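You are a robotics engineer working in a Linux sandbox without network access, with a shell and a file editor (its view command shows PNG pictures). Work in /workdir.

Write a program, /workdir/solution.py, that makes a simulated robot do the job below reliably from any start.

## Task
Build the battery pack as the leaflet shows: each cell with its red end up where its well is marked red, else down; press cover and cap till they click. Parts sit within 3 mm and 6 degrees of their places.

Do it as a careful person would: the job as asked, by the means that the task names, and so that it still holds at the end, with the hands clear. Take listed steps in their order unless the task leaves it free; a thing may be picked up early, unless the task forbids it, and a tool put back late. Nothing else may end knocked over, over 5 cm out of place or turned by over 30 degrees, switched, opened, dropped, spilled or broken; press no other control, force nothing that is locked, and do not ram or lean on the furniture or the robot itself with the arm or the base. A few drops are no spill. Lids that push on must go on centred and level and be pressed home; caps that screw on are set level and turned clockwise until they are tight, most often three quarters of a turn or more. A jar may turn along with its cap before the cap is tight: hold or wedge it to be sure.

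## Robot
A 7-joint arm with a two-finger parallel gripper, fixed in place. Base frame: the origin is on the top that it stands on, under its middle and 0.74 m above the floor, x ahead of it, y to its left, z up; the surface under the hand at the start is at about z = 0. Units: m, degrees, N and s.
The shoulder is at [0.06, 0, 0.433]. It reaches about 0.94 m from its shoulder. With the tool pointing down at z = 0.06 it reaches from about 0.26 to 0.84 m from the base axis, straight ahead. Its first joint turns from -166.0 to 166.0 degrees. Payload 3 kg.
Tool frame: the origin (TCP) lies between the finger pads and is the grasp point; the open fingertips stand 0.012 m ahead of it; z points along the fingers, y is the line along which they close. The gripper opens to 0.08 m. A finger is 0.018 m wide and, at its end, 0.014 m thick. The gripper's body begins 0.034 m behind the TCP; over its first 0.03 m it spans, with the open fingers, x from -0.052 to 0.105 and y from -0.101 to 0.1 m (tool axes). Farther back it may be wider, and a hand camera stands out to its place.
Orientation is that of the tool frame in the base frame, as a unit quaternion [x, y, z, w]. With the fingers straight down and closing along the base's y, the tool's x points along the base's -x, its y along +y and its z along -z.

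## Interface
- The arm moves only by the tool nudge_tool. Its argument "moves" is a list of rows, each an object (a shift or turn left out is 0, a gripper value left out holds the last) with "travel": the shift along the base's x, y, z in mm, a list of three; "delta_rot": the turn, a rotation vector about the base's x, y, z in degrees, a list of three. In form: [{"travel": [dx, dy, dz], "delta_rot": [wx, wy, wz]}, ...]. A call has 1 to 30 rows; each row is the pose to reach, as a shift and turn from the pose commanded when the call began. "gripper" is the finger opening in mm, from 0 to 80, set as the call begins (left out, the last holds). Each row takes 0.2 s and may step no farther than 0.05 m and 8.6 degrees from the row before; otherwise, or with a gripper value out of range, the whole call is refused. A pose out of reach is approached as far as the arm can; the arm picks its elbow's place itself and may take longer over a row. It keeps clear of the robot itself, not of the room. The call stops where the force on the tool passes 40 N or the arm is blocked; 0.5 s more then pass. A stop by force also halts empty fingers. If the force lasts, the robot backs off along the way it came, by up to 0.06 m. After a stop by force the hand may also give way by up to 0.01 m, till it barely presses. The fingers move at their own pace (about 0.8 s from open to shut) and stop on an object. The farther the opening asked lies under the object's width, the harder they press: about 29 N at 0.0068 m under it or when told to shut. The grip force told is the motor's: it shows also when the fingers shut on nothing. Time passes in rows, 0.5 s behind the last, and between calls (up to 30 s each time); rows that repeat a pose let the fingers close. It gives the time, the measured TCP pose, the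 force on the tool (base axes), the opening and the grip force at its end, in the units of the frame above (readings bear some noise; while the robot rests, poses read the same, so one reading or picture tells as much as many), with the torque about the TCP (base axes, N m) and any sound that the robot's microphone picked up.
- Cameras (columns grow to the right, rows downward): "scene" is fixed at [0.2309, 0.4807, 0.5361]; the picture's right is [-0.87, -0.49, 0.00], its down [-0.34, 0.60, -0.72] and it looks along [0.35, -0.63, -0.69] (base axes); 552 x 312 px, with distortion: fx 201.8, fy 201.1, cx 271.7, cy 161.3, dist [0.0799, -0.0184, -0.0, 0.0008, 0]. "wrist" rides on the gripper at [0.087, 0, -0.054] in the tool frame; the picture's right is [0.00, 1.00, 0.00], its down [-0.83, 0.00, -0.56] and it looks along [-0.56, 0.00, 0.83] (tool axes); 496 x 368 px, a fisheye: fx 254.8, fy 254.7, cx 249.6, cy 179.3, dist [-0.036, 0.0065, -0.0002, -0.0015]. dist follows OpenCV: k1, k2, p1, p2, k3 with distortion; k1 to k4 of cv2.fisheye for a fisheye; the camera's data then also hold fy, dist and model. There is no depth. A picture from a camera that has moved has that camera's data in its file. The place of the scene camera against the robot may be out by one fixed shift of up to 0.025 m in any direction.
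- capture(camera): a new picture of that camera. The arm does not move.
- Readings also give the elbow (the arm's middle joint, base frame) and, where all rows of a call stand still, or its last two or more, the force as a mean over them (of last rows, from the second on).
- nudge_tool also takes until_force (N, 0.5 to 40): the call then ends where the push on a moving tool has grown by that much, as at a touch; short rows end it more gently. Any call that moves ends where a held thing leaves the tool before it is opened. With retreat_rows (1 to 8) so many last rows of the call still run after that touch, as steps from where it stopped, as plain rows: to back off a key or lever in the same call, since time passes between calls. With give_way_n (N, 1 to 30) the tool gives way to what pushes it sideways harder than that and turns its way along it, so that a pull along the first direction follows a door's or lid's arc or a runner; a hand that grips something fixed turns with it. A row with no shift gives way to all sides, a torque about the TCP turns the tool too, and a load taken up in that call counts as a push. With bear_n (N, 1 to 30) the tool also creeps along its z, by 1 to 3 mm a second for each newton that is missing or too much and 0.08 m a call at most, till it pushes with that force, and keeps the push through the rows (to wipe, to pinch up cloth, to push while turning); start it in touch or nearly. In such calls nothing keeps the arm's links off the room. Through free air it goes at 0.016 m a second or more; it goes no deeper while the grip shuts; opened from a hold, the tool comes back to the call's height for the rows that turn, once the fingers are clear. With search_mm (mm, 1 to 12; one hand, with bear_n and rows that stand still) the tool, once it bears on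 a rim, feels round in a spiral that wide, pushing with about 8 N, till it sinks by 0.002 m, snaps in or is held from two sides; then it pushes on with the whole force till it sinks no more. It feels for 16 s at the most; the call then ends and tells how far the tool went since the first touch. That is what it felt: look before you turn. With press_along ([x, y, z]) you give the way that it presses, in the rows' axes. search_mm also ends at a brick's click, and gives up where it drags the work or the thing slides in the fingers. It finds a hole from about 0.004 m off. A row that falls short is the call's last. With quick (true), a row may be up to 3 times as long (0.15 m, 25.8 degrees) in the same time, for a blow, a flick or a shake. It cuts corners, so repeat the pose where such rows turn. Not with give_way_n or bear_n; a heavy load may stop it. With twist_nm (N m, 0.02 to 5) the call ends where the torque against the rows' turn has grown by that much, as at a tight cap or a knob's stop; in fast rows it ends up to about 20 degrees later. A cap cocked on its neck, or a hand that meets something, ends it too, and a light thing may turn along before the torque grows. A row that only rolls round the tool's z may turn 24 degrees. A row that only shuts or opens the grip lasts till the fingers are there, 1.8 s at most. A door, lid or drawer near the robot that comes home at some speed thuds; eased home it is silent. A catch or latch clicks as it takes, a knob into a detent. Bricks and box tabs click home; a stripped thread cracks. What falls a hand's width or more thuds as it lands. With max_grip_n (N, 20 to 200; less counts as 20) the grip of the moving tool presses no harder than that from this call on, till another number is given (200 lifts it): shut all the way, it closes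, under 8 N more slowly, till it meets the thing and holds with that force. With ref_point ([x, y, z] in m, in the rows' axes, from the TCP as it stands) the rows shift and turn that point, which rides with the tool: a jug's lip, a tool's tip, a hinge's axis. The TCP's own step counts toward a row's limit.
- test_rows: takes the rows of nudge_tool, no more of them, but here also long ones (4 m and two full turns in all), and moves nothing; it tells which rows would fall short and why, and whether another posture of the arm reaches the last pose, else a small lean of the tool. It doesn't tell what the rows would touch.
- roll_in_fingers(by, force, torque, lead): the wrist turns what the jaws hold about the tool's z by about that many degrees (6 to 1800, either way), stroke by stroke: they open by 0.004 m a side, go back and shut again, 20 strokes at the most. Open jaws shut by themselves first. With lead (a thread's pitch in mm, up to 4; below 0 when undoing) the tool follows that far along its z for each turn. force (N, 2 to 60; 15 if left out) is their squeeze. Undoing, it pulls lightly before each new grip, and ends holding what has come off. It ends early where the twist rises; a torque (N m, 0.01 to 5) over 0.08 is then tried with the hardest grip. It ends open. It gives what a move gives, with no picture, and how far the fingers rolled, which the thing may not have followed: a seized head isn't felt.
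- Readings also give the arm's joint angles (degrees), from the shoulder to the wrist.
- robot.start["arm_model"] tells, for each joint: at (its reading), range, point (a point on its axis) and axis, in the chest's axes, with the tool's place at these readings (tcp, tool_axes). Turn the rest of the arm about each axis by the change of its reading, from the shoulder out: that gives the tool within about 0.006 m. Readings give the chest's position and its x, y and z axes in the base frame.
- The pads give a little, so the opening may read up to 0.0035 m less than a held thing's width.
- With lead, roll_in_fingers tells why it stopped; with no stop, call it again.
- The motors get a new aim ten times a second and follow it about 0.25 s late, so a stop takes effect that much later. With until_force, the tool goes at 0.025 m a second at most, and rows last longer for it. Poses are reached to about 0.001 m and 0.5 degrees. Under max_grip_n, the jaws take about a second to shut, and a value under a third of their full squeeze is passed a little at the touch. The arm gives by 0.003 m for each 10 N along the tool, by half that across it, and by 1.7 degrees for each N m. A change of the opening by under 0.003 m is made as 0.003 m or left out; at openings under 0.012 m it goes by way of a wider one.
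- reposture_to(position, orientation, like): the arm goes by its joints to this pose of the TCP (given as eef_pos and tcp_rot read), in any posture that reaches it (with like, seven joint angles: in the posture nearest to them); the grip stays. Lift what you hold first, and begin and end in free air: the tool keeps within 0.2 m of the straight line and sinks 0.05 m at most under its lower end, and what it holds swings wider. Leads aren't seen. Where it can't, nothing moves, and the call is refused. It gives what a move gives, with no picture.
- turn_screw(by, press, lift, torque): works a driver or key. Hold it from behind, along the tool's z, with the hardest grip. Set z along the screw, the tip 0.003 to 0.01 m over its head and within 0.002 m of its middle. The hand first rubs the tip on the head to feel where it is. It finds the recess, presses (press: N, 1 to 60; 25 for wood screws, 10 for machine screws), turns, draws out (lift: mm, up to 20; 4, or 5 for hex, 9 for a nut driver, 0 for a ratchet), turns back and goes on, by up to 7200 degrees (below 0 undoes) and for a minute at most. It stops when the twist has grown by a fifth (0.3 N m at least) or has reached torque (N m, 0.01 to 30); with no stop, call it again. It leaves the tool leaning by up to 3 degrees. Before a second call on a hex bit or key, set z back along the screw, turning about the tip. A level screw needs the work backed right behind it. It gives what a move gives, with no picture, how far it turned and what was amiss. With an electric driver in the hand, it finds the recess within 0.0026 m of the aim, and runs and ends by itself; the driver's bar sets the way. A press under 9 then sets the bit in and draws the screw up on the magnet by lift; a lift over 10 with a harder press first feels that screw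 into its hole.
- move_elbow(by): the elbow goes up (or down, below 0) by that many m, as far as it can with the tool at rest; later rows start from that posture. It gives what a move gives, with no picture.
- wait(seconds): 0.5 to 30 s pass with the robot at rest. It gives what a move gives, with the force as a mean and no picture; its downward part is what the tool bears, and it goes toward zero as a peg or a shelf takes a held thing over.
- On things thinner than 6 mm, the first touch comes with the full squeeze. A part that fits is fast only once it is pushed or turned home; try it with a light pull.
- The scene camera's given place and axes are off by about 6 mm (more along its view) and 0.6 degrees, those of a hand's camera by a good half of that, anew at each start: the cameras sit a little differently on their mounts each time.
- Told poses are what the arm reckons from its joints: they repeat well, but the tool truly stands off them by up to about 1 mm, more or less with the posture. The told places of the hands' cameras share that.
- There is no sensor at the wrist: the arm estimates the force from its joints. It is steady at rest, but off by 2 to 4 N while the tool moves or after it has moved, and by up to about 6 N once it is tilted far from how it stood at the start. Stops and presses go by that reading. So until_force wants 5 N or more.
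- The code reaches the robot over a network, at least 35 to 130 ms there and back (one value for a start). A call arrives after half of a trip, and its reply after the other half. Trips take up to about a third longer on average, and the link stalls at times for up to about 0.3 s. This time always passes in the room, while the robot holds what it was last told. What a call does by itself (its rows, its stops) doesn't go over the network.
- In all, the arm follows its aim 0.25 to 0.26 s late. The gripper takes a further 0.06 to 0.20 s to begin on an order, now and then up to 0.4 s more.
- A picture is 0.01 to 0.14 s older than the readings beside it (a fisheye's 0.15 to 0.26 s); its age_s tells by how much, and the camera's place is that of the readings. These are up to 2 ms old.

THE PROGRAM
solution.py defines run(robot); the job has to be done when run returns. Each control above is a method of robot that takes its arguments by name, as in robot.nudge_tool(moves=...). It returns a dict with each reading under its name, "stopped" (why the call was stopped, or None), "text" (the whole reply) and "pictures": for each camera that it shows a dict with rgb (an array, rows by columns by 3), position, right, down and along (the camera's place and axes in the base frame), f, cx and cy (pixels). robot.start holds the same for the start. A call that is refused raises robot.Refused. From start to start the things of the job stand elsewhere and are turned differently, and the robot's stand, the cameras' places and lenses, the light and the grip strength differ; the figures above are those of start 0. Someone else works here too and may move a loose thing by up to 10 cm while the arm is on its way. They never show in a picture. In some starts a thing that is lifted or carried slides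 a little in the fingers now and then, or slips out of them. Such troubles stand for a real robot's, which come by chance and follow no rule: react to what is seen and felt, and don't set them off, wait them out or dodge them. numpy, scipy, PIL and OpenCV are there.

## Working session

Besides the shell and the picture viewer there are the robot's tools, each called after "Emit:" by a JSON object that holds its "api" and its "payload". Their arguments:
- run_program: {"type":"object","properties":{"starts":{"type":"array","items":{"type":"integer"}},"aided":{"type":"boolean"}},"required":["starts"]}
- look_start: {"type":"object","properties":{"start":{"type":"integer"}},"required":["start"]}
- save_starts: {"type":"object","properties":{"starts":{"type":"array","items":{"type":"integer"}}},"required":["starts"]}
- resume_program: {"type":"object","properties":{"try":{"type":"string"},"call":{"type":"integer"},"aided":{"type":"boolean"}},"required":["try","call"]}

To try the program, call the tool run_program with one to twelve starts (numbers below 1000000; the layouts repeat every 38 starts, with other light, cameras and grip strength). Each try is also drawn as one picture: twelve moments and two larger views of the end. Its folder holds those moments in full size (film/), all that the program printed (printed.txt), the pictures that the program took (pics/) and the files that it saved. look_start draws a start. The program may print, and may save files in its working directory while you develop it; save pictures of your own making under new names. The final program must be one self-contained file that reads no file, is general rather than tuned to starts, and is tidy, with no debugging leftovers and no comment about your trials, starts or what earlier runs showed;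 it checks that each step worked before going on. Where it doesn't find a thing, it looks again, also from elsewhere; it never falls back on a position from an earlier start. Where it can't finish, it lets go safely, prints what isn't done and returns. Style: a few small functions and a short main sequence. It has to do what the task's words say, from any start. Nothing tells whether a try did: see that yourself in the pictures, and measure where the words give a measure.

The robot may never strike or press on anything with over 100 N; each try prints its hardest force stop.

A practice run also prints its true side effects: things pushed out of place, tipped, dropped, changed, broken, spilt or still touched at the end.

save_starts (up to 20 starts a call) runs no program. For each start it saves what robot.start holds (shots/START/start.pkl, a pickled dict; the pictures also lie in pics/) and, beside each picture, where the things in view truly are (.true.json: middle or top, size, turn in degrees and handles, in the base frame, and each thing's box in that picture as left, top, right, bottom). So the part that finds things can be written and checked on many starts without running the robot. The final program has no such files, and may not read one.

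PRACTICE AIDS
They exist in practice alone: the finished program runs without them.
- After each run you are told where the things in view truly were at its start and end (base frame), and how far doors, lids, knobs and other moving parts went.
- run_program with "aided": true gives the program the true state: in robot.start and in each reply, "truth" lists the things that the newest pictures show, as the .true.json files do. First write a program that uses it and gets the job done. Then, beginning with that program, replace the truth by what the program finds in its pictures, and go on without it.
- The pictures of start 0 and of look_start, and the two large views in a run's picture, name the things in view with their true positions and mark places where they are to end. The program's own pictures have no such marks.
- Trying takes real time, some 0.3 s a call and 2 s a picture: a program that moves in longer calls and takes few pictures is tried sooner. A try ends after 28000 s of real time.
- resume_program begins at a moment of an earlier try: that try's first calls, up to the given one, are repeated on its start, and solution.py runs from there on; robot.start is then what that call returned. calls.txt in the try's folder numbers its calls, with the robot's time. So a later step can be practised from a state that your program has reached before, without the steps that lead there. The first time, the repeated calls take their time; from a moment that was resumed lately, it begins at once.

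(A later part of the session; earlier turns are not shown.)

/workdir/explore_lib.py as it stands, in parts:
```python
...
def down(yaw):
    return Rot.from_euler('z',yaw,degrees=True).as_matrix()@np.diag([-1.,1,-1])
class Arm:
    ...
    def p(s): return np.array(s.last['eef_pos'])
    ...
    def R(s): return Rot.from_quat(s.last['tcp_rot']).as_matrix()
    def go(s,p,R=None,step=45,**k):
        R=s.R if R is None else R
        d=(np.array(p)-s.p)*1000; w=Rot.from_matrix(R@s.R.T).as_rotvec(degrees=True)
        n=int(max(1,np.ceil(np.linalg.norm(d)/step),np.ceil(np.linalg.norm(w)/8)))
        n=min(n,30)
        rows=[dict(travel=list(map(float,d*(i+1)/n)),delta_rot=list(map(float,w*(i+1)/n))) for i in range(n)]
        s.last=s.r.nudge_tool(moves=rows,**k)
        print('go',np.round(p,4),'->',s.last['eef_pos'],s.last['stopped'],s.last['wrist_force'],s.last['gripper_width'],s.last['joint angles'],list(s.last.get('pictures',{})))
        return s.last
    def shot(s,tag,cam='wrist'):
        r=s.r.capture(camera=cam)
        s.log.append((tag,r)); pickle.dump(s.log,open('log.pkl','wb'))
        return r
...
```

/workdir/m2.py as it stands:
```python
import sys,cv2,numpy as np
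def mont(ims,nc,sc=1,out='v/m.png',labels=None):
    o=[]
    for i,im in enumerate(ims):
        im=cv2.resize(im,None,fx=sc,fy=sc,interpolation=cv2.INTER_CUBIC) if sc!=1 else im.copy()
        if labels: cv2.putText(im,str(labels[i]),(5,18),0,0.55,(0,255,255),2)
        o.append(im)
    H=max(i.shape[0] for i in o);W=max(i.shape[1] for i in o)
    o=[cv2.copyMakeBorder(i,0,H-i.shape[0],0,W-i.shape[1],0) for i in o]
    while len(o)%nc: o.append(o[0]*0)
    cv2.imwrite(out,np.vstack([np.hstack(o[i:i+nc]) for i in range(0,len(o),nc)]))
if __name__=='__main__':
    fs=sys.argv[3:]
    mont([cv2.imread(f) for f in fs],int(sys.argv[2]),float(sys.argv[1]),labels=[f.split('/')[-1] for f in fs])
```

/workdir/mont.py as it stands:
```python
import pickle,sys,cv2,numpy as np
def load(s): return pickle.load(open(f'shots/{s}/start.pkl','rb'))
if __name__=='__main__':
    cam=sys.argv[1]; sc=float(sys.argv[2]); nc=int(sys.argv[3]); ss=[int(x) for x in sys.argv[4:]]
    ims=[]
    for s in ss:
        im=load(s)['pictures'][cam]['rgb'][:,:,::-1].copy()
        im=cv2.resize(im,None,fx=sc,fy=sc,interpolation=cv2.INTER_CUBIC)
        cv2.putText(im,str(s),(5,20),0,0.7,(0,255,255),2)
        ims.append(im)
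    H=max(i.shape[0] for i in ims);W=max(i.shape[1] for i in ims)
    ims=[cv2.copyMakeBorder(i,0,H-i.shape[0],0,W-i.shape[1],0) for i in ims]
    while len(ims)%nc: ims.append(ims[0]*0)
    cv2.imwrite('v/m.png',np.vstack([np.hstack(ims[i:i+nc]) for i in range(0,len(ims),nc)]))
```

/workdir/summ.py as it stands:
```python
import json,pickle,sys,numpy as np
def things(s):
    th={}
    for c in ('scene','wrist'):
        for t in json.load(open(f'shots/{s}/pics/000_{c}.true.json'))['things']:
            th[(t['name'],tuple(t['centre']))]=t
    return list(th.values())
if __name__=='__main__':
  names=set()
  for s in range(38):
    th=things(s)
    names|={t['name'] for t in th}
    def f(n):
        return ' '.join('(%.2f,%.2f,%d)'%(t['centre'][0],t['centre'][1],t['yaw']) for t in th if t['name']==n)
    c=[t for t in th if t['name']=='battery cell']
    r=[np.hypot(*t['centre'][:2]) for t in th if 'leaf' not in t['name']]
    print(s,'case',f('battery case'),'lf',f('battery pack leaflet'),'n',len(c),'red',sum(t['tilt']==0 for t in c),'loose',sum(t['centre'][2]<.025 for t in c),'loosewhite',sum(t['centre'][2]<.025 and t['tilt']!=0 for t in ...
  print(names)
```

View /workdir/v/m.png

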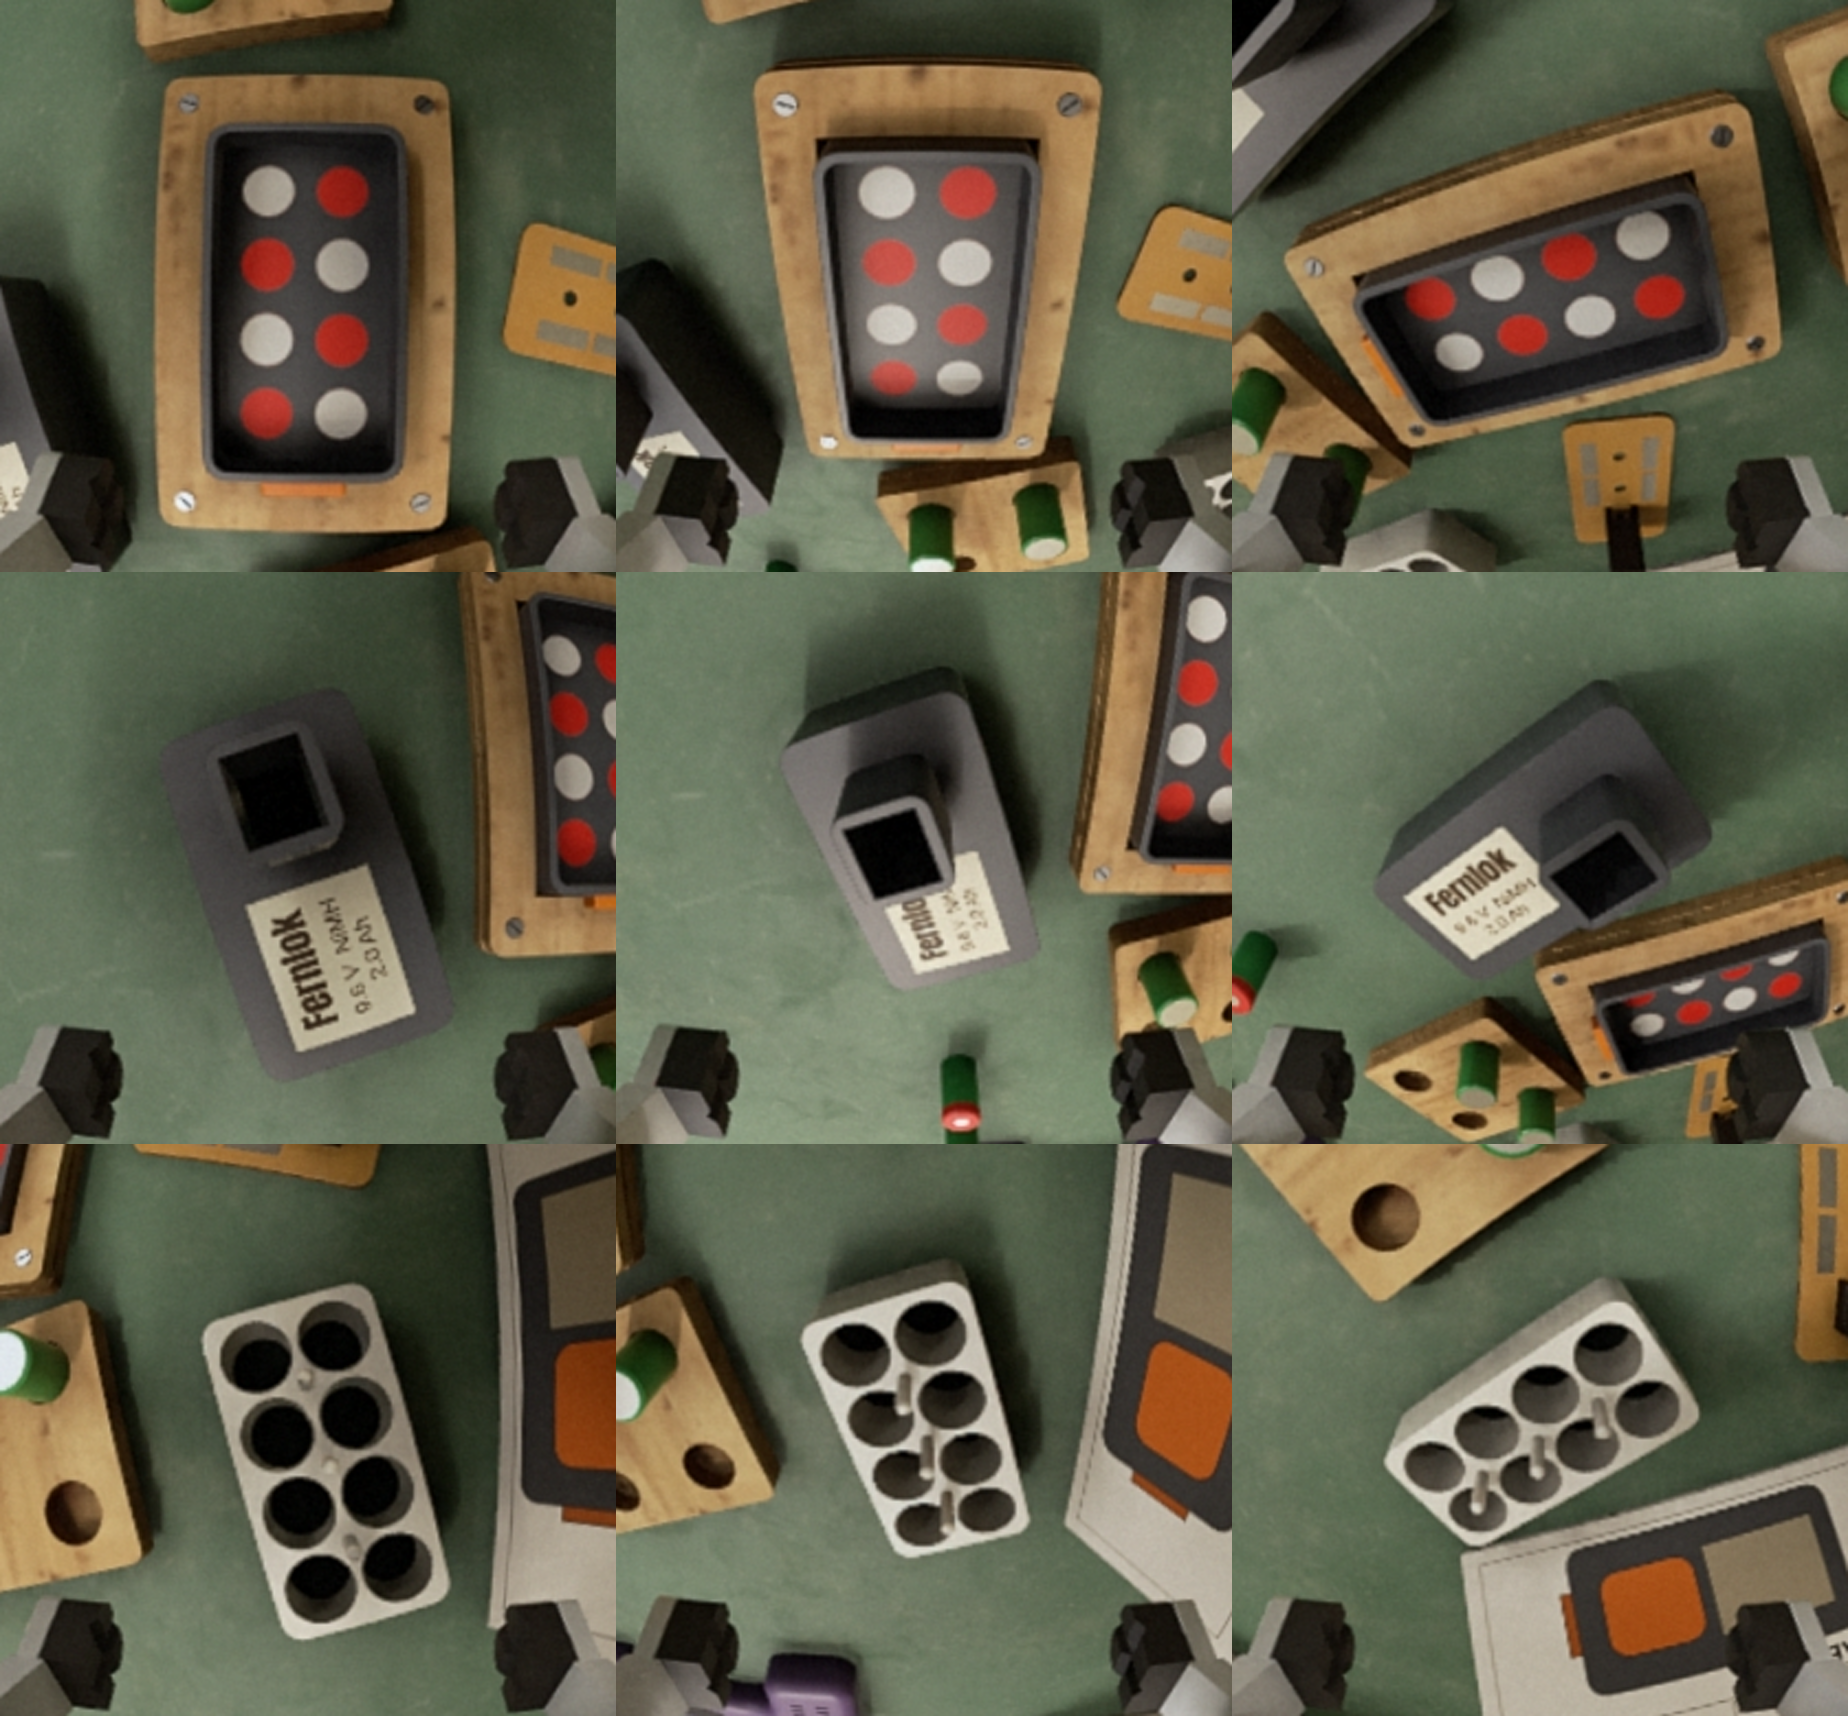

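View /workdir/v/m1.png

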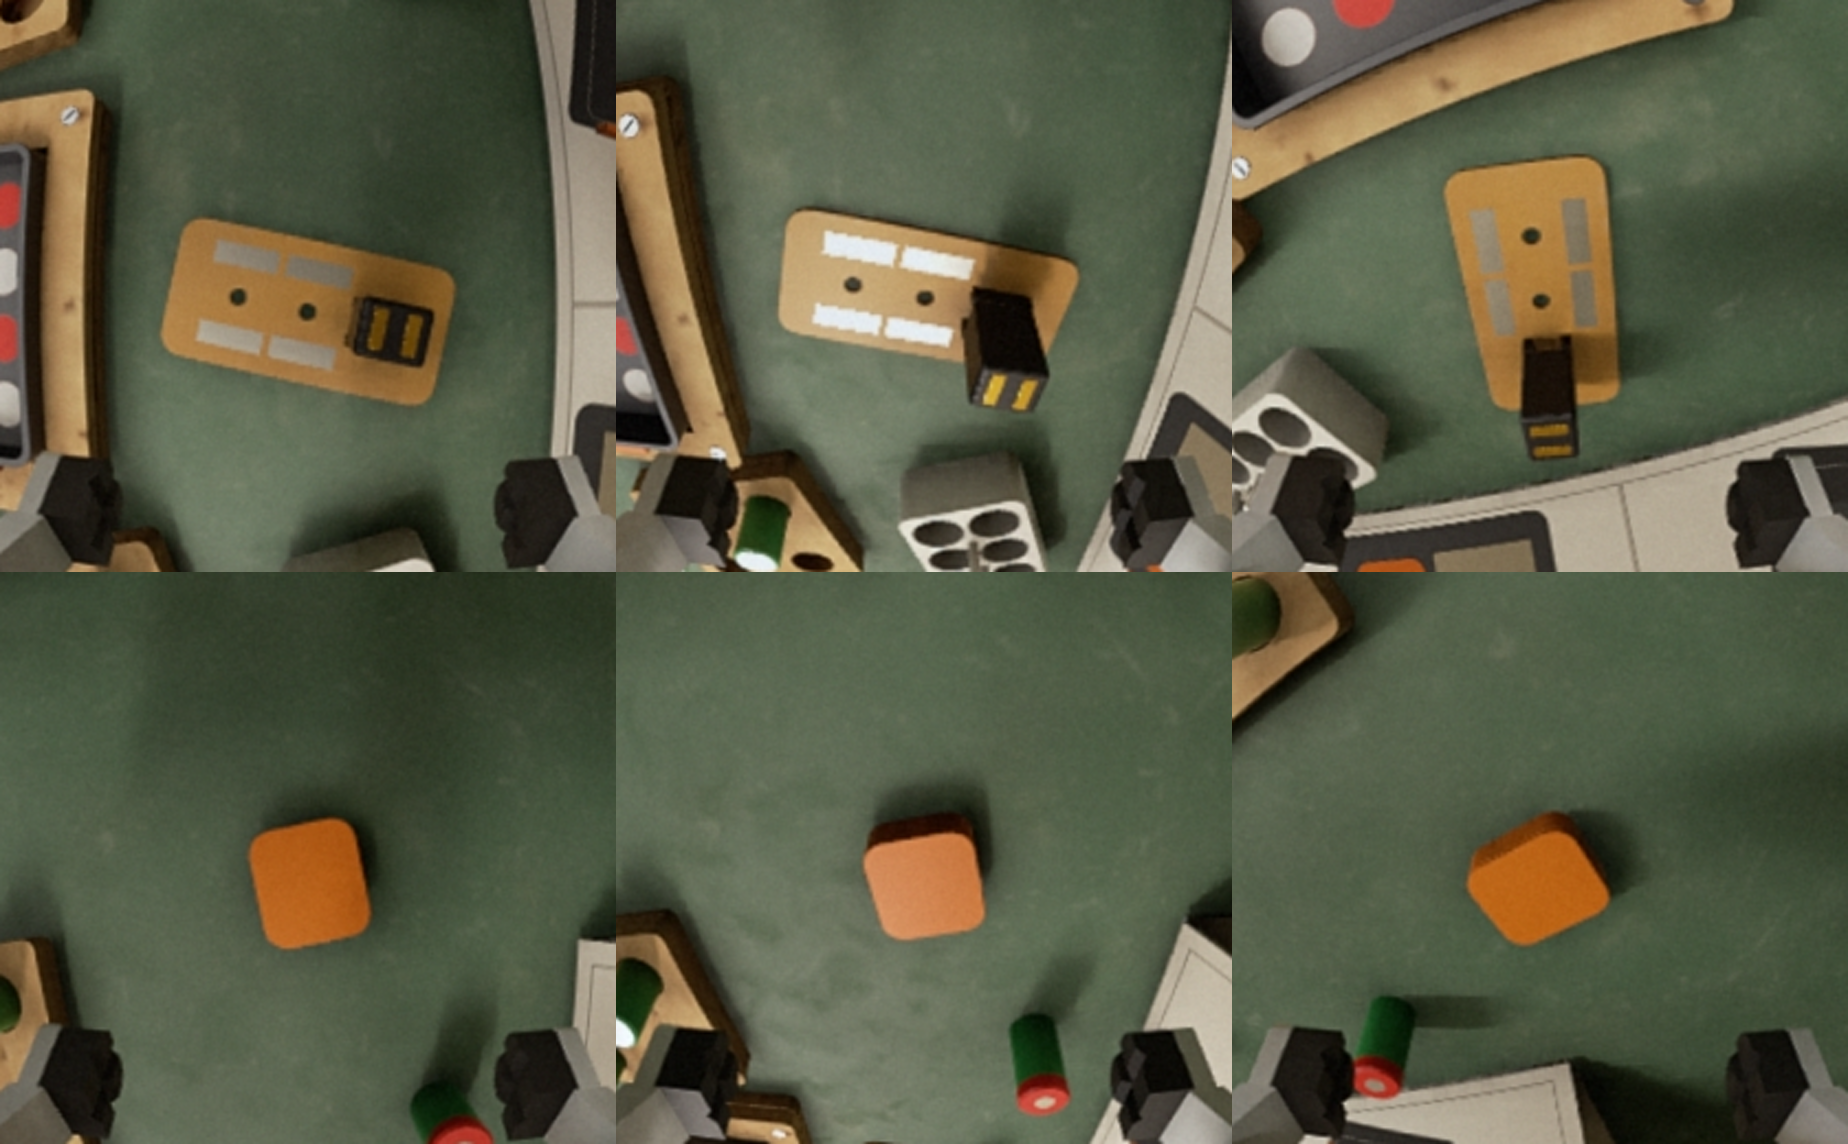

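```bash
cd /workdir; python3 mont.py wrist 0.56 7 $(seq 2 36); python3 - <<'E'
from summ import things
import numpy as np
allp=[]
for s in range(38):
    th=things(s)
    c=[t for t in th if t['name']=='battery case']
    sh=[(round(np.hypot(t['centre'][0]-.06,t['centre'][1]),3),t['name'].split()[1]) for t in th if 'leaf' not in t['name'] and 'stand' not in t['name'] and 'drill' not in t['name']]
    sh.sort()
    o=''
    if c:
        c=c[0]; a=np.radians(c['yaw']); R=np.array([[np.cos(a),np.sin(a)],[-np.sin(a),np.cos(a)]])
        P=np.array([R@(np.array(t['centre'][:2])-c['centre'][:2]) for t in th if 'leaf' not in t['name'] and 'drill' not in t['name']])
        o=f'{P.min(0).round(2)} {P.max(0).round(2)} '+str([(R@(np.array(t['centre'][:2])-c['centre'][:2])).round(3) for t in th if 'leaf' in t['name']])
    if sh[0][0]<.22 or sh[-1][0]>.73: o+=f' {sh[:2]} {sh[-1]}'
    print(s,o)
E
```

```text
0 [-0.2  -0.17] [0.25 0.17] [] [(np.float64(0.214), 'spacer'), (np.float64(0.26), 'cell')] (np.float64(0.716), 'cover')
1 [-0.24 -0.21] [0.28 0.17] [array([-0.003,  0.324])]
2 [-0.29 -0.17] [0.25 0.15] []
3 [-0.3  -0.18] [0.22 0.18] []
4 [-0.32 -0.16] [0.26 0.16] []
5  [(np.float64(0.219), 'cell'), (np.float64(0.23), 'cell')] (np.float64(0.631), 'cover')
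6 [-0.29 -0.16] [0.24 0.16] [] [(np.float64(0.162), 'cell'), (np.float64(0.25), 'cell')] (np.float64(0.659), 'cell')
7 [-0.41 -0.16] [0.28 0.14] [] [(np.float64(0.143), 'cell'), (np.float64(0.19), 'cell')] (np.float64(0.581), 'spacer')
8 [-0.35 -0.16] [0.29 0.16] [array([0.105, 0.322])] [(np.float64(0.311), 'cell'), (np.float64(0.353), 'cell')] (np.float64(0.777), 'cover')
9 [-0.27 -0.24] [0.27 0.14] [array([0.057, 0.324])]
10 [-0.22 -0.2 ] [0.25 0.18] [] [(np.float64(0.316), 'cell'), (np.float64(0.318), 'cell')] (np.float64(0.762), 'cell')
11 [-0.24 -0.19] [0.27 0.16] [array([-0.003,  0.324])] [(np.float64(0.25), 'cell'), (np.float64(0.309), 'cap')] (np.float64(0.747), 'cell')
12 [-0.29 -0.15] [0.27 0.14] []
13 [-0.22 -0.21] [0.27 0.17] [array([-0.026,  0.319])] [(np.float64(0.166), 'cell'), (np.float64(0.19), 'cell')] (np.float64(0.594), 'cell')
14 [-0.24 -0.16] [0.27 0.16] [array([0.   , 0.324])]
15  [(np.float64(0.206), 'cap'), (np.float64(0.28), 'cell')] (np.float64(0.712), 'cover')
16 
17 [-0.33 -0.16] [0.22 0.15] [array([0.021, 0.326])] [(np.float64(0.219), 'spacer'), (np.float64(0.26), 'cell')] (np.float64(0.688), 'cell')
18 [-0.32 -0.21] [0.29 0.14] [array([-0.038,  0.317])] [(np.float64(0.181), 'cell'), (np.float64(0.222), 'cell')] (np.float64(0.671), 'cell')
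19 [-0.28 -0.17] [0.25 0.15] [array([-0.038,  0.327])] [(np.float64(0.293), 'cell'), (np.float64(0.359), 'cell')] (np.float64(0.749), 'cover')
20 [-0.34 -0.24] [0.26 0.14] [array([0.074, 0.325])]
21 [-0.2  -0.15] [0.25 0.14] [array([0.019, 0.325])] [(np.float64(0.168), 'cell'), (np.float64(0.236), 'cell')] (np.float64(0.656), 'cover')
22 [-0.24 -0.22] [0.24 0.15] [array([-0.003,  0.324])]
23 [-0.41 -0.22] [0.27 0.22] []
24 [-0.35 -0.14] [0.28 0.14] [array([-0.003,  0.324])] [(np.float64(0.275), 'cell'), (np.float64(0.335), 'cell')] (np.float64(0.745), 'cover')
25 [-0.36 -0.24] [0.21 0.17] [array([-0.003,  0.324])]
26 [-0.26 -0.22] [0.24 0.12] [array([-0.087,  0.315])]
27 [-0.31 -0.21] [0.28 0.16] [array([0.032, 0.298])]
28 [-0.24 -0.19] [0.27 0.14] [] [(np.float64(0.219), 'cap'), (np.float64(0.23), 'cell')] (np.float64(0.661), 'cover')
29 [-0.26 -0.2 ] [0.17 0.21] []
30 [-0.31 -0.15] [0.23 0.14] []
31 
32 [-0.33 -0.28] [0.28 0.16] [array([-0.077,  0.302])] [(np.float64(0.186), 'cell'), (np.float64(0.246), 'cell')] (np.float64(0.608), 'cover')
33 [-0.33 -0.17] [0.27 0.13] []
34 [-0.31 -0.15] [0.26 0.13] [] [(np.float64(0.204), 'cell'), (np.float64(0.215), 'board')] (np.float64(0.66), 'cell')
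35 [-0.2  -0.25] [0.19 0.25] [array([0.063, 0.322])]
36 [-0.26 -0.18] [0.2  0.14] []
37 
```

View /workdir/v/m.png

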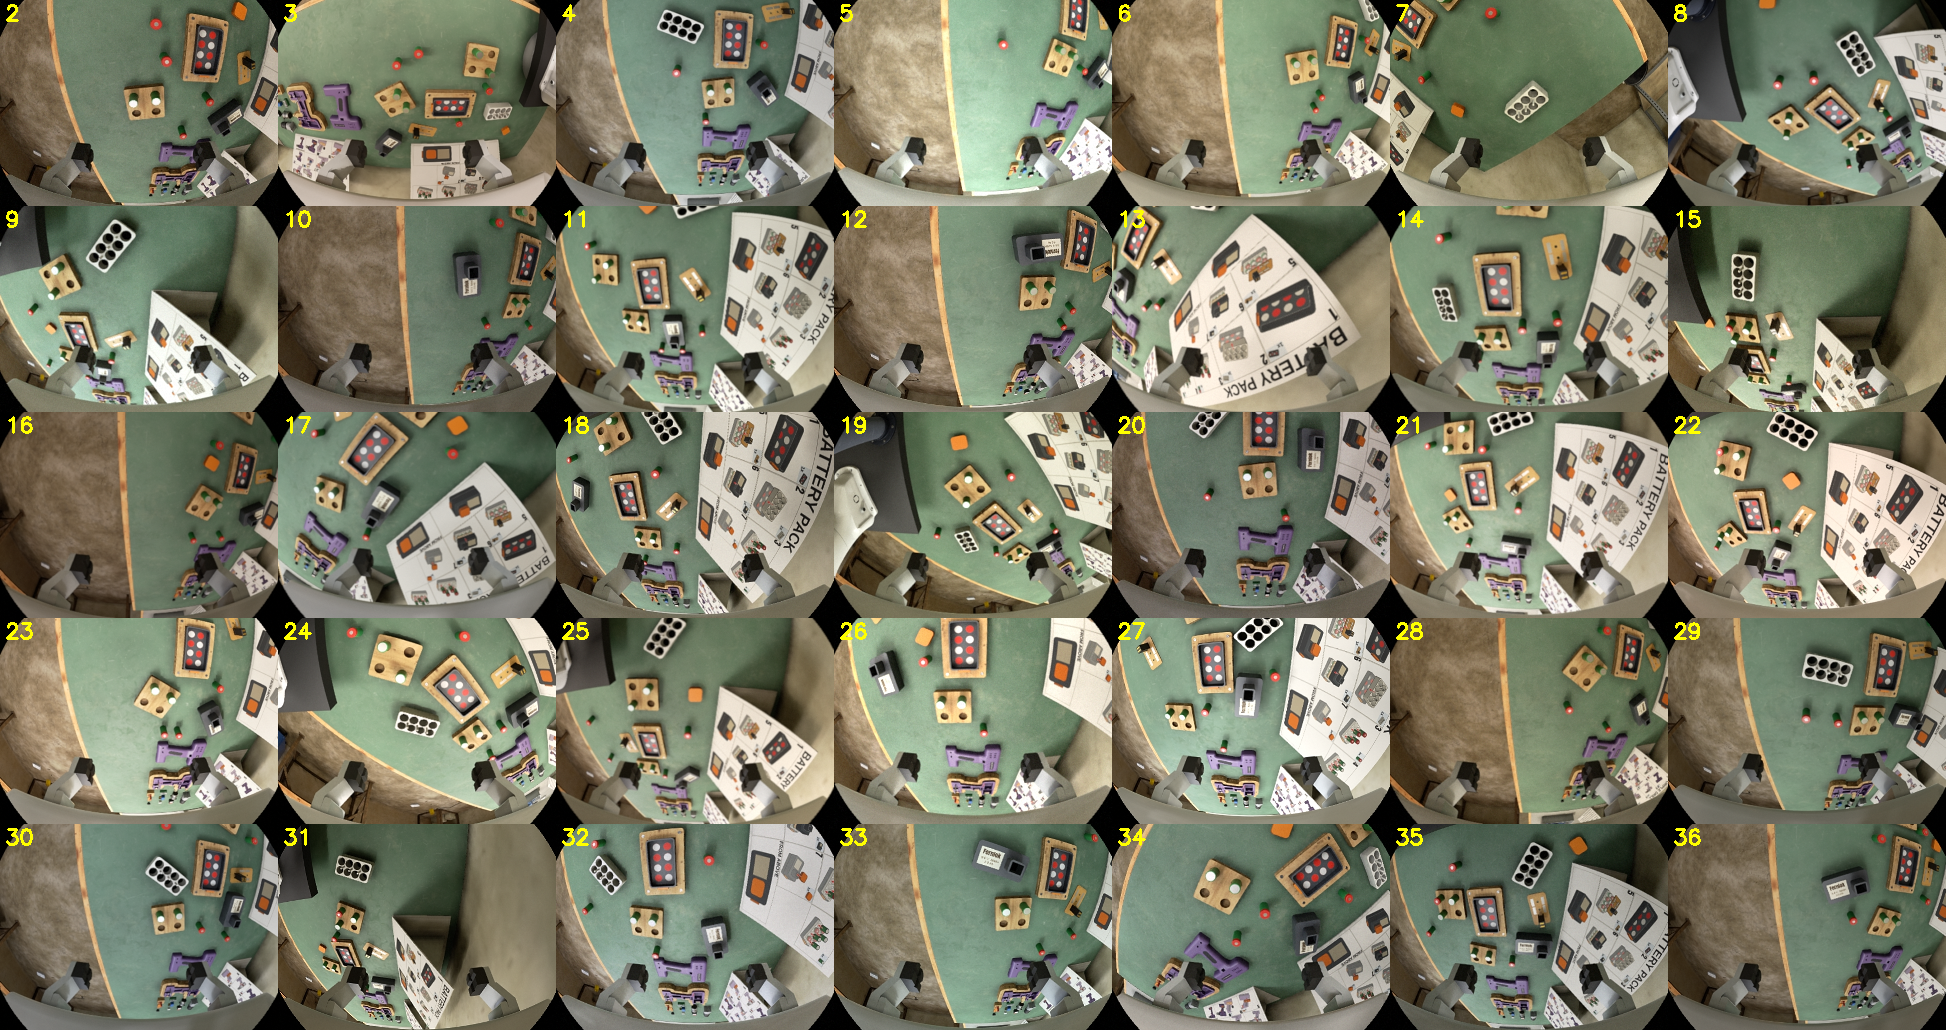

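```bash
cd /workdir; cat > vis0.py <<'E'
import numpy as np, cv2
from scipy.spatial.transform import Rotation as Rot
from scipy.ndimage import map_coordinates, gaussian_filter1d
from scipy.optimize import least_squares
def pose(x=0,y=0,z=0,yaw=0):
    T=np.eye(4); T[:3,:3]=Rot.from_euler('z',yaw).as_matrix(); T[:3,3]=x,y,z; return T
def twist(v):
    T=np.eye(4); T[:3,:3]=Rot.from_rotvec(v[3:]).as_matrix(); T[:3,3]=v[:3]; return T
def ap(T,P): return P@T[:3,:3].T+T[:3,3]
class View:
    def __init__(s,pic):
        s.pic=pic; s.rgb=pic['rgb'].astype(np.float32)
        s.T0=np.eye(4); s.T0[:3,:3]=Rot.from_matrix(np.stack([pic['right'],pic['down'],pic['along']],1)).as_matrix(); s.T0[:3,3]=pic['position']
        s.T=s.T0
    def project(s,P,T=None):
        T=s.T if T is None else T; p=s.pic
        q=(P-T[:3,3])@T[:3,:3]; r=np.hypot(q[...,0],q[...,1])+1e-12; t=np.arctan2(r,q[...,2]); k=p['dist']
        d=t*(1+t*t*(k[0]+t*t*(k[1]+t*t*(k[2]+t*t*k[3]))))/r
        return np.stack([p['cx']+p['f']*d*q[...,0],p['cy']+p['fy']*d*q[...,1]],-1)
    def sample(s,uv):
        return cv2.remap(s.rgb,uv[...,0].astype(np.float32),uv[...,1].astype(np.float32),cv2.INTER_CUBIC)
    def ortho(s,T,w,h,res):
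        x,y=np.meshgrid(np.arange(-w/2,w/2+1e-9,res),-np.arange(-h/2,h/2+1e-9,res))
        return s.sample(s.project(ap(T,np.stack([x,y,0*x],-1))))
def circle(x,y,z,r,n=24):
    a=np.arange(n)*2*np.pi/n; N=np.stack([np.cos(a),np.sin(a),0*a],1)
    return np.array([x,y,z])+r*N,N
def rrect(x,y,z,L,W,r,nl=16,nw=8,nc=2):
    P=[];N=[]
    for k in range(4):
        a=k*np.pi/2; n=np.array([np.cos(a),np.sin(a),0]); t=np.array([-n[1],n[0],0])
        d,e,m=(L/2,W/2,nw) if k%2==0 else (W/2,L/2,nl)
        for u in (np.arange(m)+.5)/m*2-1: P.append(n*d+t*u*(e-r)); N.append(n)
        for b in (np.arange(nc)+.5)/max(nc,1)*np.pi/2:
            m2=n*np.cos(b)+t*np.sin(b); P.append(n*(d-r)+t*(e-r)+r*m2); N.append(m2)
    return np.array(P)+[x,y,z],np.array(N)
def edges(v,P,N,w,rng,Tc=None):
    """w: per point rgb weights, inside minus outside positive"""
    uv=v.project(P,Tc); t=v.project(P+1e-4*np.cross([0,0,1],N),Tc)-uv; o=v.project(P+1e-4*N,Tc)-uv
    n=np.stack([t[:,1],-t[:,0]],1); n/=np.linalg.norm(n,axis=1)[:,None]; n*=np.sign((n*o).sum(1))[:,None]
    s=np.arange(-rng-2,rng+2.01,.25)
    pr=(v.sample(uv[:,None]+s[None,:,None]*n[:,None])*w[:,None]).sum(-1)
    g=-gaussian_filter1d(pr,2.5,axis=1,order=1)*4
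    g[:,:7]=g[:,-7:]=-1e3
    i=g.argmax(1); k=np.arange(len(i)); a,b,c=g[k,i-1],g[k,i],g[k,i+1]
    off=s[i]+.25*np.clip(.5*(a-c)/(a-2*b+c-1e-9),-1,1)
    ok=(b>2)&(i>7)&(i<len(s)-8)&(uv[:,0]>5)&(uv[:,0]<490)&(uv[:,1]>5)&(uv[:,1]<330)
    return uv+off[:,None]*n,n,ok
E
cat > meas.py <<'E'
import pickle,sys
from vis0 import *
from m2 import mont
L=pickle.load(open('runs/004_start1/log.pkl','rb'))
V={}
for t,r in L: V.setdefault(t,[]).append(View(r['pictures']['wrist']))
G=np.array([1,1,1])/3; RG=np.array([1,-1,0.]); RB=np.array([1,-.5,-.5])
def join(*ls):
    return np.vstack([l[0][0] for l in ls]),np.vstack([l[0][1] for l in ls]),np.vstack([np.tile(l[1],(len(l[0][0]),1)) for l in ls])
def grid(px,py): return [((i-1.5)*px,(j-.5)*py,(i+j)%2) for i in range(4) for j in range(2)]
M={
'case':(dict(x=460.5,y=200,yaw=0,px=26,py=26,z=13,rr=9,rw=9,L=118,W=66,c=7),lambda d:join(*[(circle(x,y,d['z'],d['rr'] if k else d['rw']),RG if k else G) for x,y,k in grid(d['px'],d['py'])],(rrect(0,0,32,d['L'],d['W'],d['c']),np.array([-1,0,1.])))),
'spacer':(dict(x=607,y=361,yaw=-163,px=26,py=26,z=32,r=11.5,L=110,W=58,c=6),lambda d:join(*[(circle(x,y,d['z'],d['r']),-G) for x,y,k in grid(d['px'],d['py'])],(rrect(0,0,d['z'],d['L'],d['W'],d['c']),G))),
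'board':(dict(x=463,y=331,yaw=78,z=2,r=3,L=104,W=52,c=8,h0=-26,h1=0,zt=46,g0=21,g1=31,gl=4,gw=12),lambda d:join((circle(d['h0'],0,d['z'],d['r'],12),-RG),(circle(d['h1'],0,d['z'],d['r'],12),-RG),(rrect(0,0,d['z'],d['L'],d['W'],d['c']),RG),*[(rrect(d[g],0,d['zt'],d['gl'],d['gw'],0,2,5,0),np.array([1,0,-1.])) for g in('g0','g1')])),
'cover':(dict(x=515,y=82,yaw=-161,z=42,L=118,W=66,c=8,lx=-24,ly=0,lL=48,lW=40,tx=26,zt=72,iL=24,iW=21,oL=34,oW=30,oc=6),lambda d:join((rrect(0,0,d['z'],d['L'],d['W'],d['c']),np.array([.5,-1,.5])),(rrect(d['lx'],d['ly'],d['z'],d['lL'],d['lW'],1,10,10,0),G),(rrect(d['tx'],0,d['zt'],d['iL'],d['iW'],1,8,8,0),-G),(rrect(d['tx'],0,d['zt'],d['oL'],d['oW'],d['oc'],6,6,2),G))),
'cap':(dict(x=227,y=321,yaw=12,z=15,L=41,W=37,c=8),lambda d:join((rrect(0,0,d['z'],d['L'],d['W'],d['c'],8,8,3),np.array([1,0,0.])))),
}
def build(n,d):
    P,N,w=M[n][1](d); T=pose(d['x']/1e3,d['y']/1e3,0,np.radians(d['yaw']))
    return ap(T,P/1e3),N@T[:3,:3].T,w
keys=[(n,k) for n in M for k in M[n][0]]
x=np.r_[np.zeros(6),[M[n][0][k] for n,k in keys]].astype(float)
def unpack(x):
    D={n:{} for n in M}
    for (n,k),val in zip(keys,x[6:]): D[n][k]=val
    return twist(np.r_[x[:3]/1e3,np.radians(x[3:6])]),D
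x0=x.copy()
for it,rng in enumerate((8,6,5,4,3,3,2,2)):
    F,D=unpack(x); obs=[]
    for n in M:
        P,N,w=build(n,D[n])
        for v in V[n]: obs.append((n,v)+edges(v,P,N,w,rng,v.T0@F))
    def res(x):
        F,D=unpack(x); B={n:build(n,D[n])[0] for n in M}
        return np.concatenate([((v.project(B[n],v.T0@F)-q)*m).sum(1)[ok] for n,v,q,m,ok in obs]+[(x-x0)*(1 if it<2 else .05)*np.r_[np.zeros(6),np.ones(len(x)-6)]])
    r=least_squares(res,x,loss='cauchy',f_scale=rng/6,max_nfev=15); x=r.x
    print(np.median(abs(r.fun)),x[:6].round(2))
F,D=unpack(x)
for n in D: print(n,{k:round(float(v),2) for k,v in D[n].items()})
pickle.dump((F,D),open('meas.pkl','wb'))
ims=[]
for n in M:
    P,N,w=build(n,D[n]); d=D[n]
    for v in V[n][::2]:
        uv=v.project(P,v.T0@F); c=uv.mean(0).astype(int); im=cv2.resize(v.pic['rgb'][:,:,::-1],None,fx=2.5,fy=2.5,interpolation=cv2.INTER_CUBIC)
        for u in uv: cv2.circle(im,tuple(((u+.5)*2.5-.5).round().astype(int)),1,(255,255,0),-1)
        c=(c*2.5).astype(int); ims.append(im[max(0,c[1]-220):c[1]+220,c[0]-190:c[0]+190])
mont(ims,5)
E
time python3 meas.py
```

```text
0.39758981298899887 [ 3.63  0.3  -8.72  0.17 -1.05  0.67]
0.37527050141376417 [  3.39   0.16 -10.4    0.13  -0.97   0.65]
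0.3304900700948654 [ 3.970e+00 -3.700e-01 -2.296e+01 -2.000e-02 -1.070e+00  8.400e-01]
0.3199944352079004 [ 4.05e+00 -3.70e-01 -2.24e+01 -1.00e-02 -1.09e+00  9.70e-01]
0.29705712558465014 [ 3.740e+00 -3.600e-01 -2.112e+01  2.000e-02 -9.900e-01  1.010e+00]
0.29291633032209147 [ 3.650e+00 -3.500e-01 -2.024e+01  2.000e-02 -9.700e-01  1.010e+00]
0.23962540468980364 [  2.49  -0.12 -12.52   0.11  -0.66   1.01]
0.23535027061342445 [  2.47  -0.12 -12.03   0.11  -0.66   1.  ]
case {'x': 460.43, 'y': 199.08, 'yaw': -1.77, 'px': 27.02, 'py': 26.91, 'z': 14.84, 'rr': 9.32, 'rw': 9.38, 'L': 123.09, 'W': 68.91, 'c': 9.01}
spacer {'x': 607.36, 'y': 360.45, 'yaw': -164.4, 'px': 26.95, 'py': 27.03, 'z': 31.4, 'r': 12.08, 'L': 113.56, 'W': 59.81, 'c': 7.77}
board {'x': 463.03, 'y': 330.81, 'yaw': 76.08, 'z': 3.32, 'r': 2.62, 'L': 108.46, 'W': 54.83, 'c': 9.28, 'h0': -26.96, 'h1': -0.04, 'zt': 48.39, 'g0': 22.32, 'g1': 32.78, 'gl': 4.65, 'gw': 13.13}
cover {'x': 515.92, 'y': 81.46, 'yaw': -162.52, 'z': 38.27, 'L': 123.24, 'W': 68.76, 'c': 9.33, 'lx': -26.29, 'ly': 0.04, 'lL': 52.84, 'lW': 42.33, 'tx': 26.97, 'zt': 73.15, 'iL': 26.65, 'iW': 22.69, 'oL': 34.83, 'oW': 30.96, 'oc': 6.26}
cap {'x': 227.4, 'y': 321.54, 'yaw': 10.11, 'z': 13.98, 'L': 43.06, 'W': 38.82, 'c': 8.86}
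real	0m22.674s
user	0m32.364s
sys	0m0.266s
```

View /workdir/v/m.png

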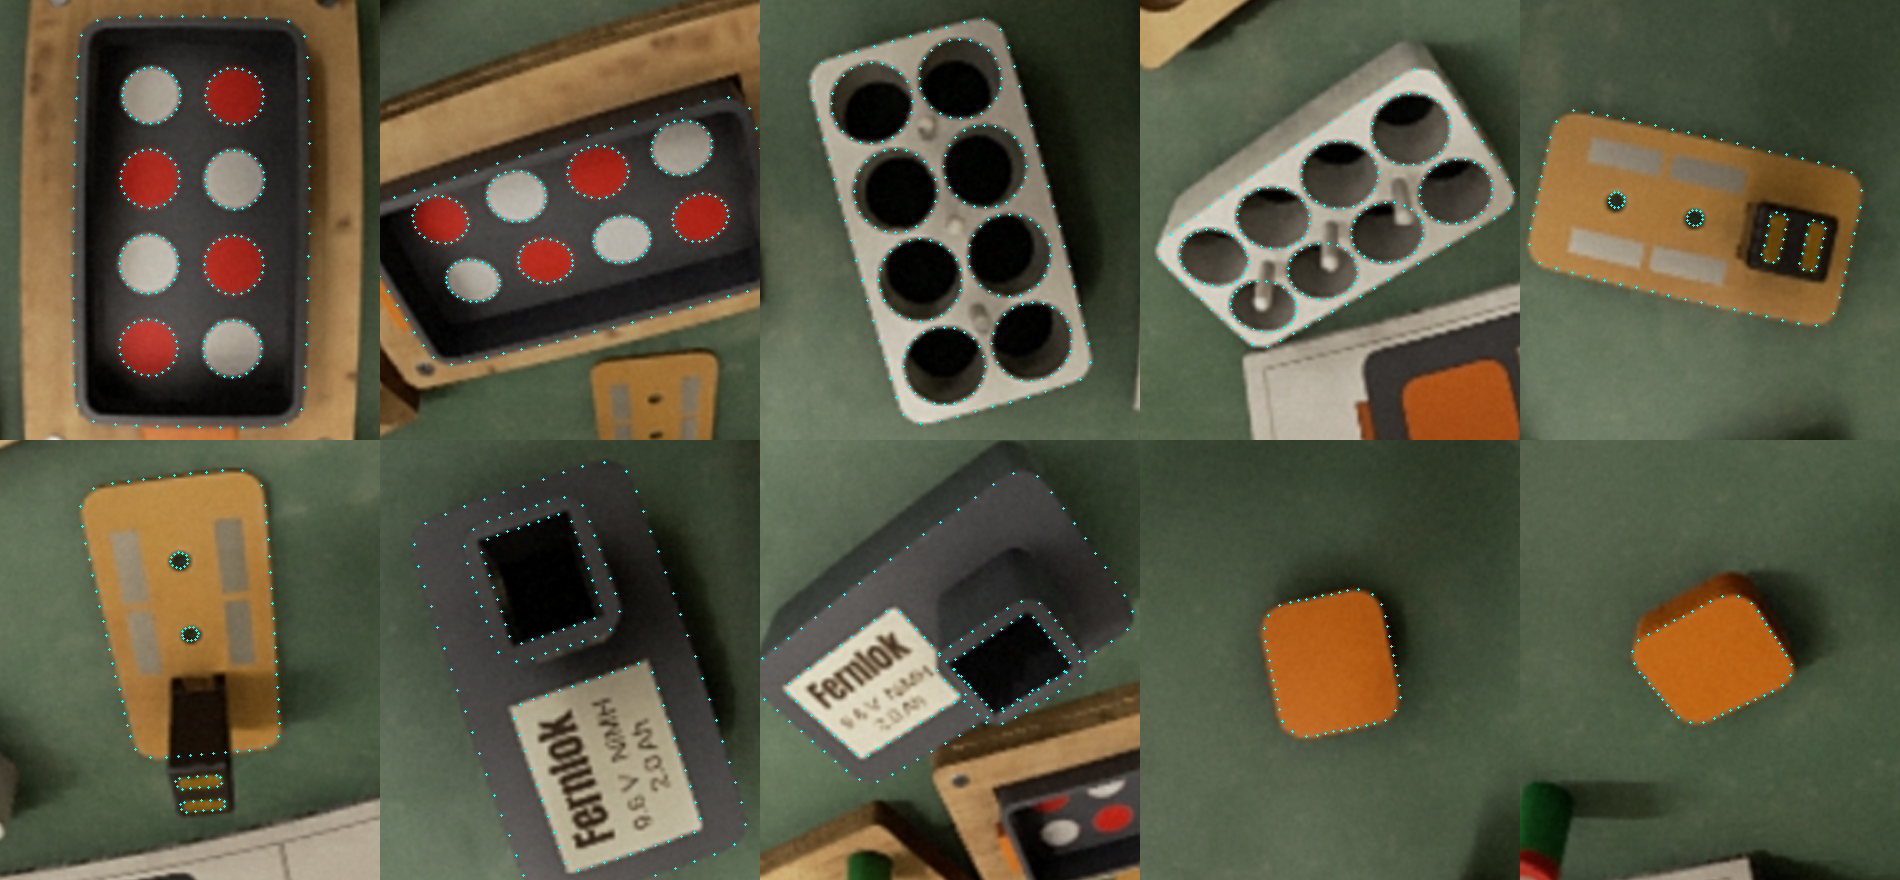

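```bash
cd /workdir; cat explore_lib.py > solution.py; cat >> solution.py <<'E'
def run(robot):
    a=Arm(robot)
    def t(p,R):
        d=(np.array(p)-a.p)*1000; w=Rot.from_matrix(R@a.R.T).as_rotvec(degrees=True)
        r=robot.test_rows(moves=[dict(travel=list(map(float,d)),delta_rot=list(map(float,w)))])
        print('TEST',p,{k:v for k,v in r.items() if k not in('truth',)})
    t([0.4,0.2,0.1],down(0))
    t([0.172,-0.089,0.05],down(0))
    t([0.172,-0.089,0.05],down(150))
    t([0.216,0.044,0.05],down(0))
    t([0.277,0.746,0.07],down(60))
    t([0.9,0.2,0.07],down(0))
    import io,contextlib
    go=a.go
    def quiet(*x,**k):
        with contextlib.redirect_stdout(io.StringIO()): return go(*x,**k)
    a.go=quiet
    a.go([0.4,0.2,0.15],down(20))
    print(a.last['eef_pos'],a.last['tcp_rot'])
    for i in range(3):
        r=robot.wait(seconds=0.5); print('wait',r['eef_pos'],r['tcp_rot'],r['time'],r['wrist_force'])
    for d in ([0,0,0],[.2,0,0],[.2,0,0],[.2,0,0],[.2,0,0],[-.2,0,0],[-.2,0,0],[-.2,0,0],[-.5,0,0],[-.5,0,0],[0,.5,0],[0,.5,0],[0,-.5,0],[0,-.5,0],[0,0,.5],[0,0,-.5],[0,0,-.5],[2,0,0],[-2,0,0]):
        r=robot.nudge_tool(moves=[dict(travel=d)]); print(d,r['eef_pos'],r['tcp_rot'],r['time'],r['wrist_force']); a.last=r
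    def view(name,tg,yaw,z,back):
        R=down(yaw); a.go(np.array([tg[0],tg[1],z])-R[:,0]*back,R); a.last=robot.wait(seconds=0.5); a.shot(name)
    for yaw,z,back in ((0,.08,.02),(0,.2,.0),(0,.12,.07),(70,.08,.02),(140,.1,.03),(70,.25,.0),(-60,.1,.03),(-110,.1,.03)):
        view('case',[0.463,0.2],yaw,z,back)
    for name,tg,z in (('cover',[0.515,0.082],.11),('spacer',[0.607,0.361],.09),('board',[0.463,0.331],.09),('cap',[0.227,0.321],.06),('cell',[0.317,0.372],.08),('white',[0.274,0.198],.08)):
        for yaw,dz,back in ((-20,0.01,.02),(30,.1,.02),(90,0.01,.05)):
            view(name,tg,yaw,z+dz,back)
        a.go(a.p+[0,0,.05])
E
```

```text
(no output)
```

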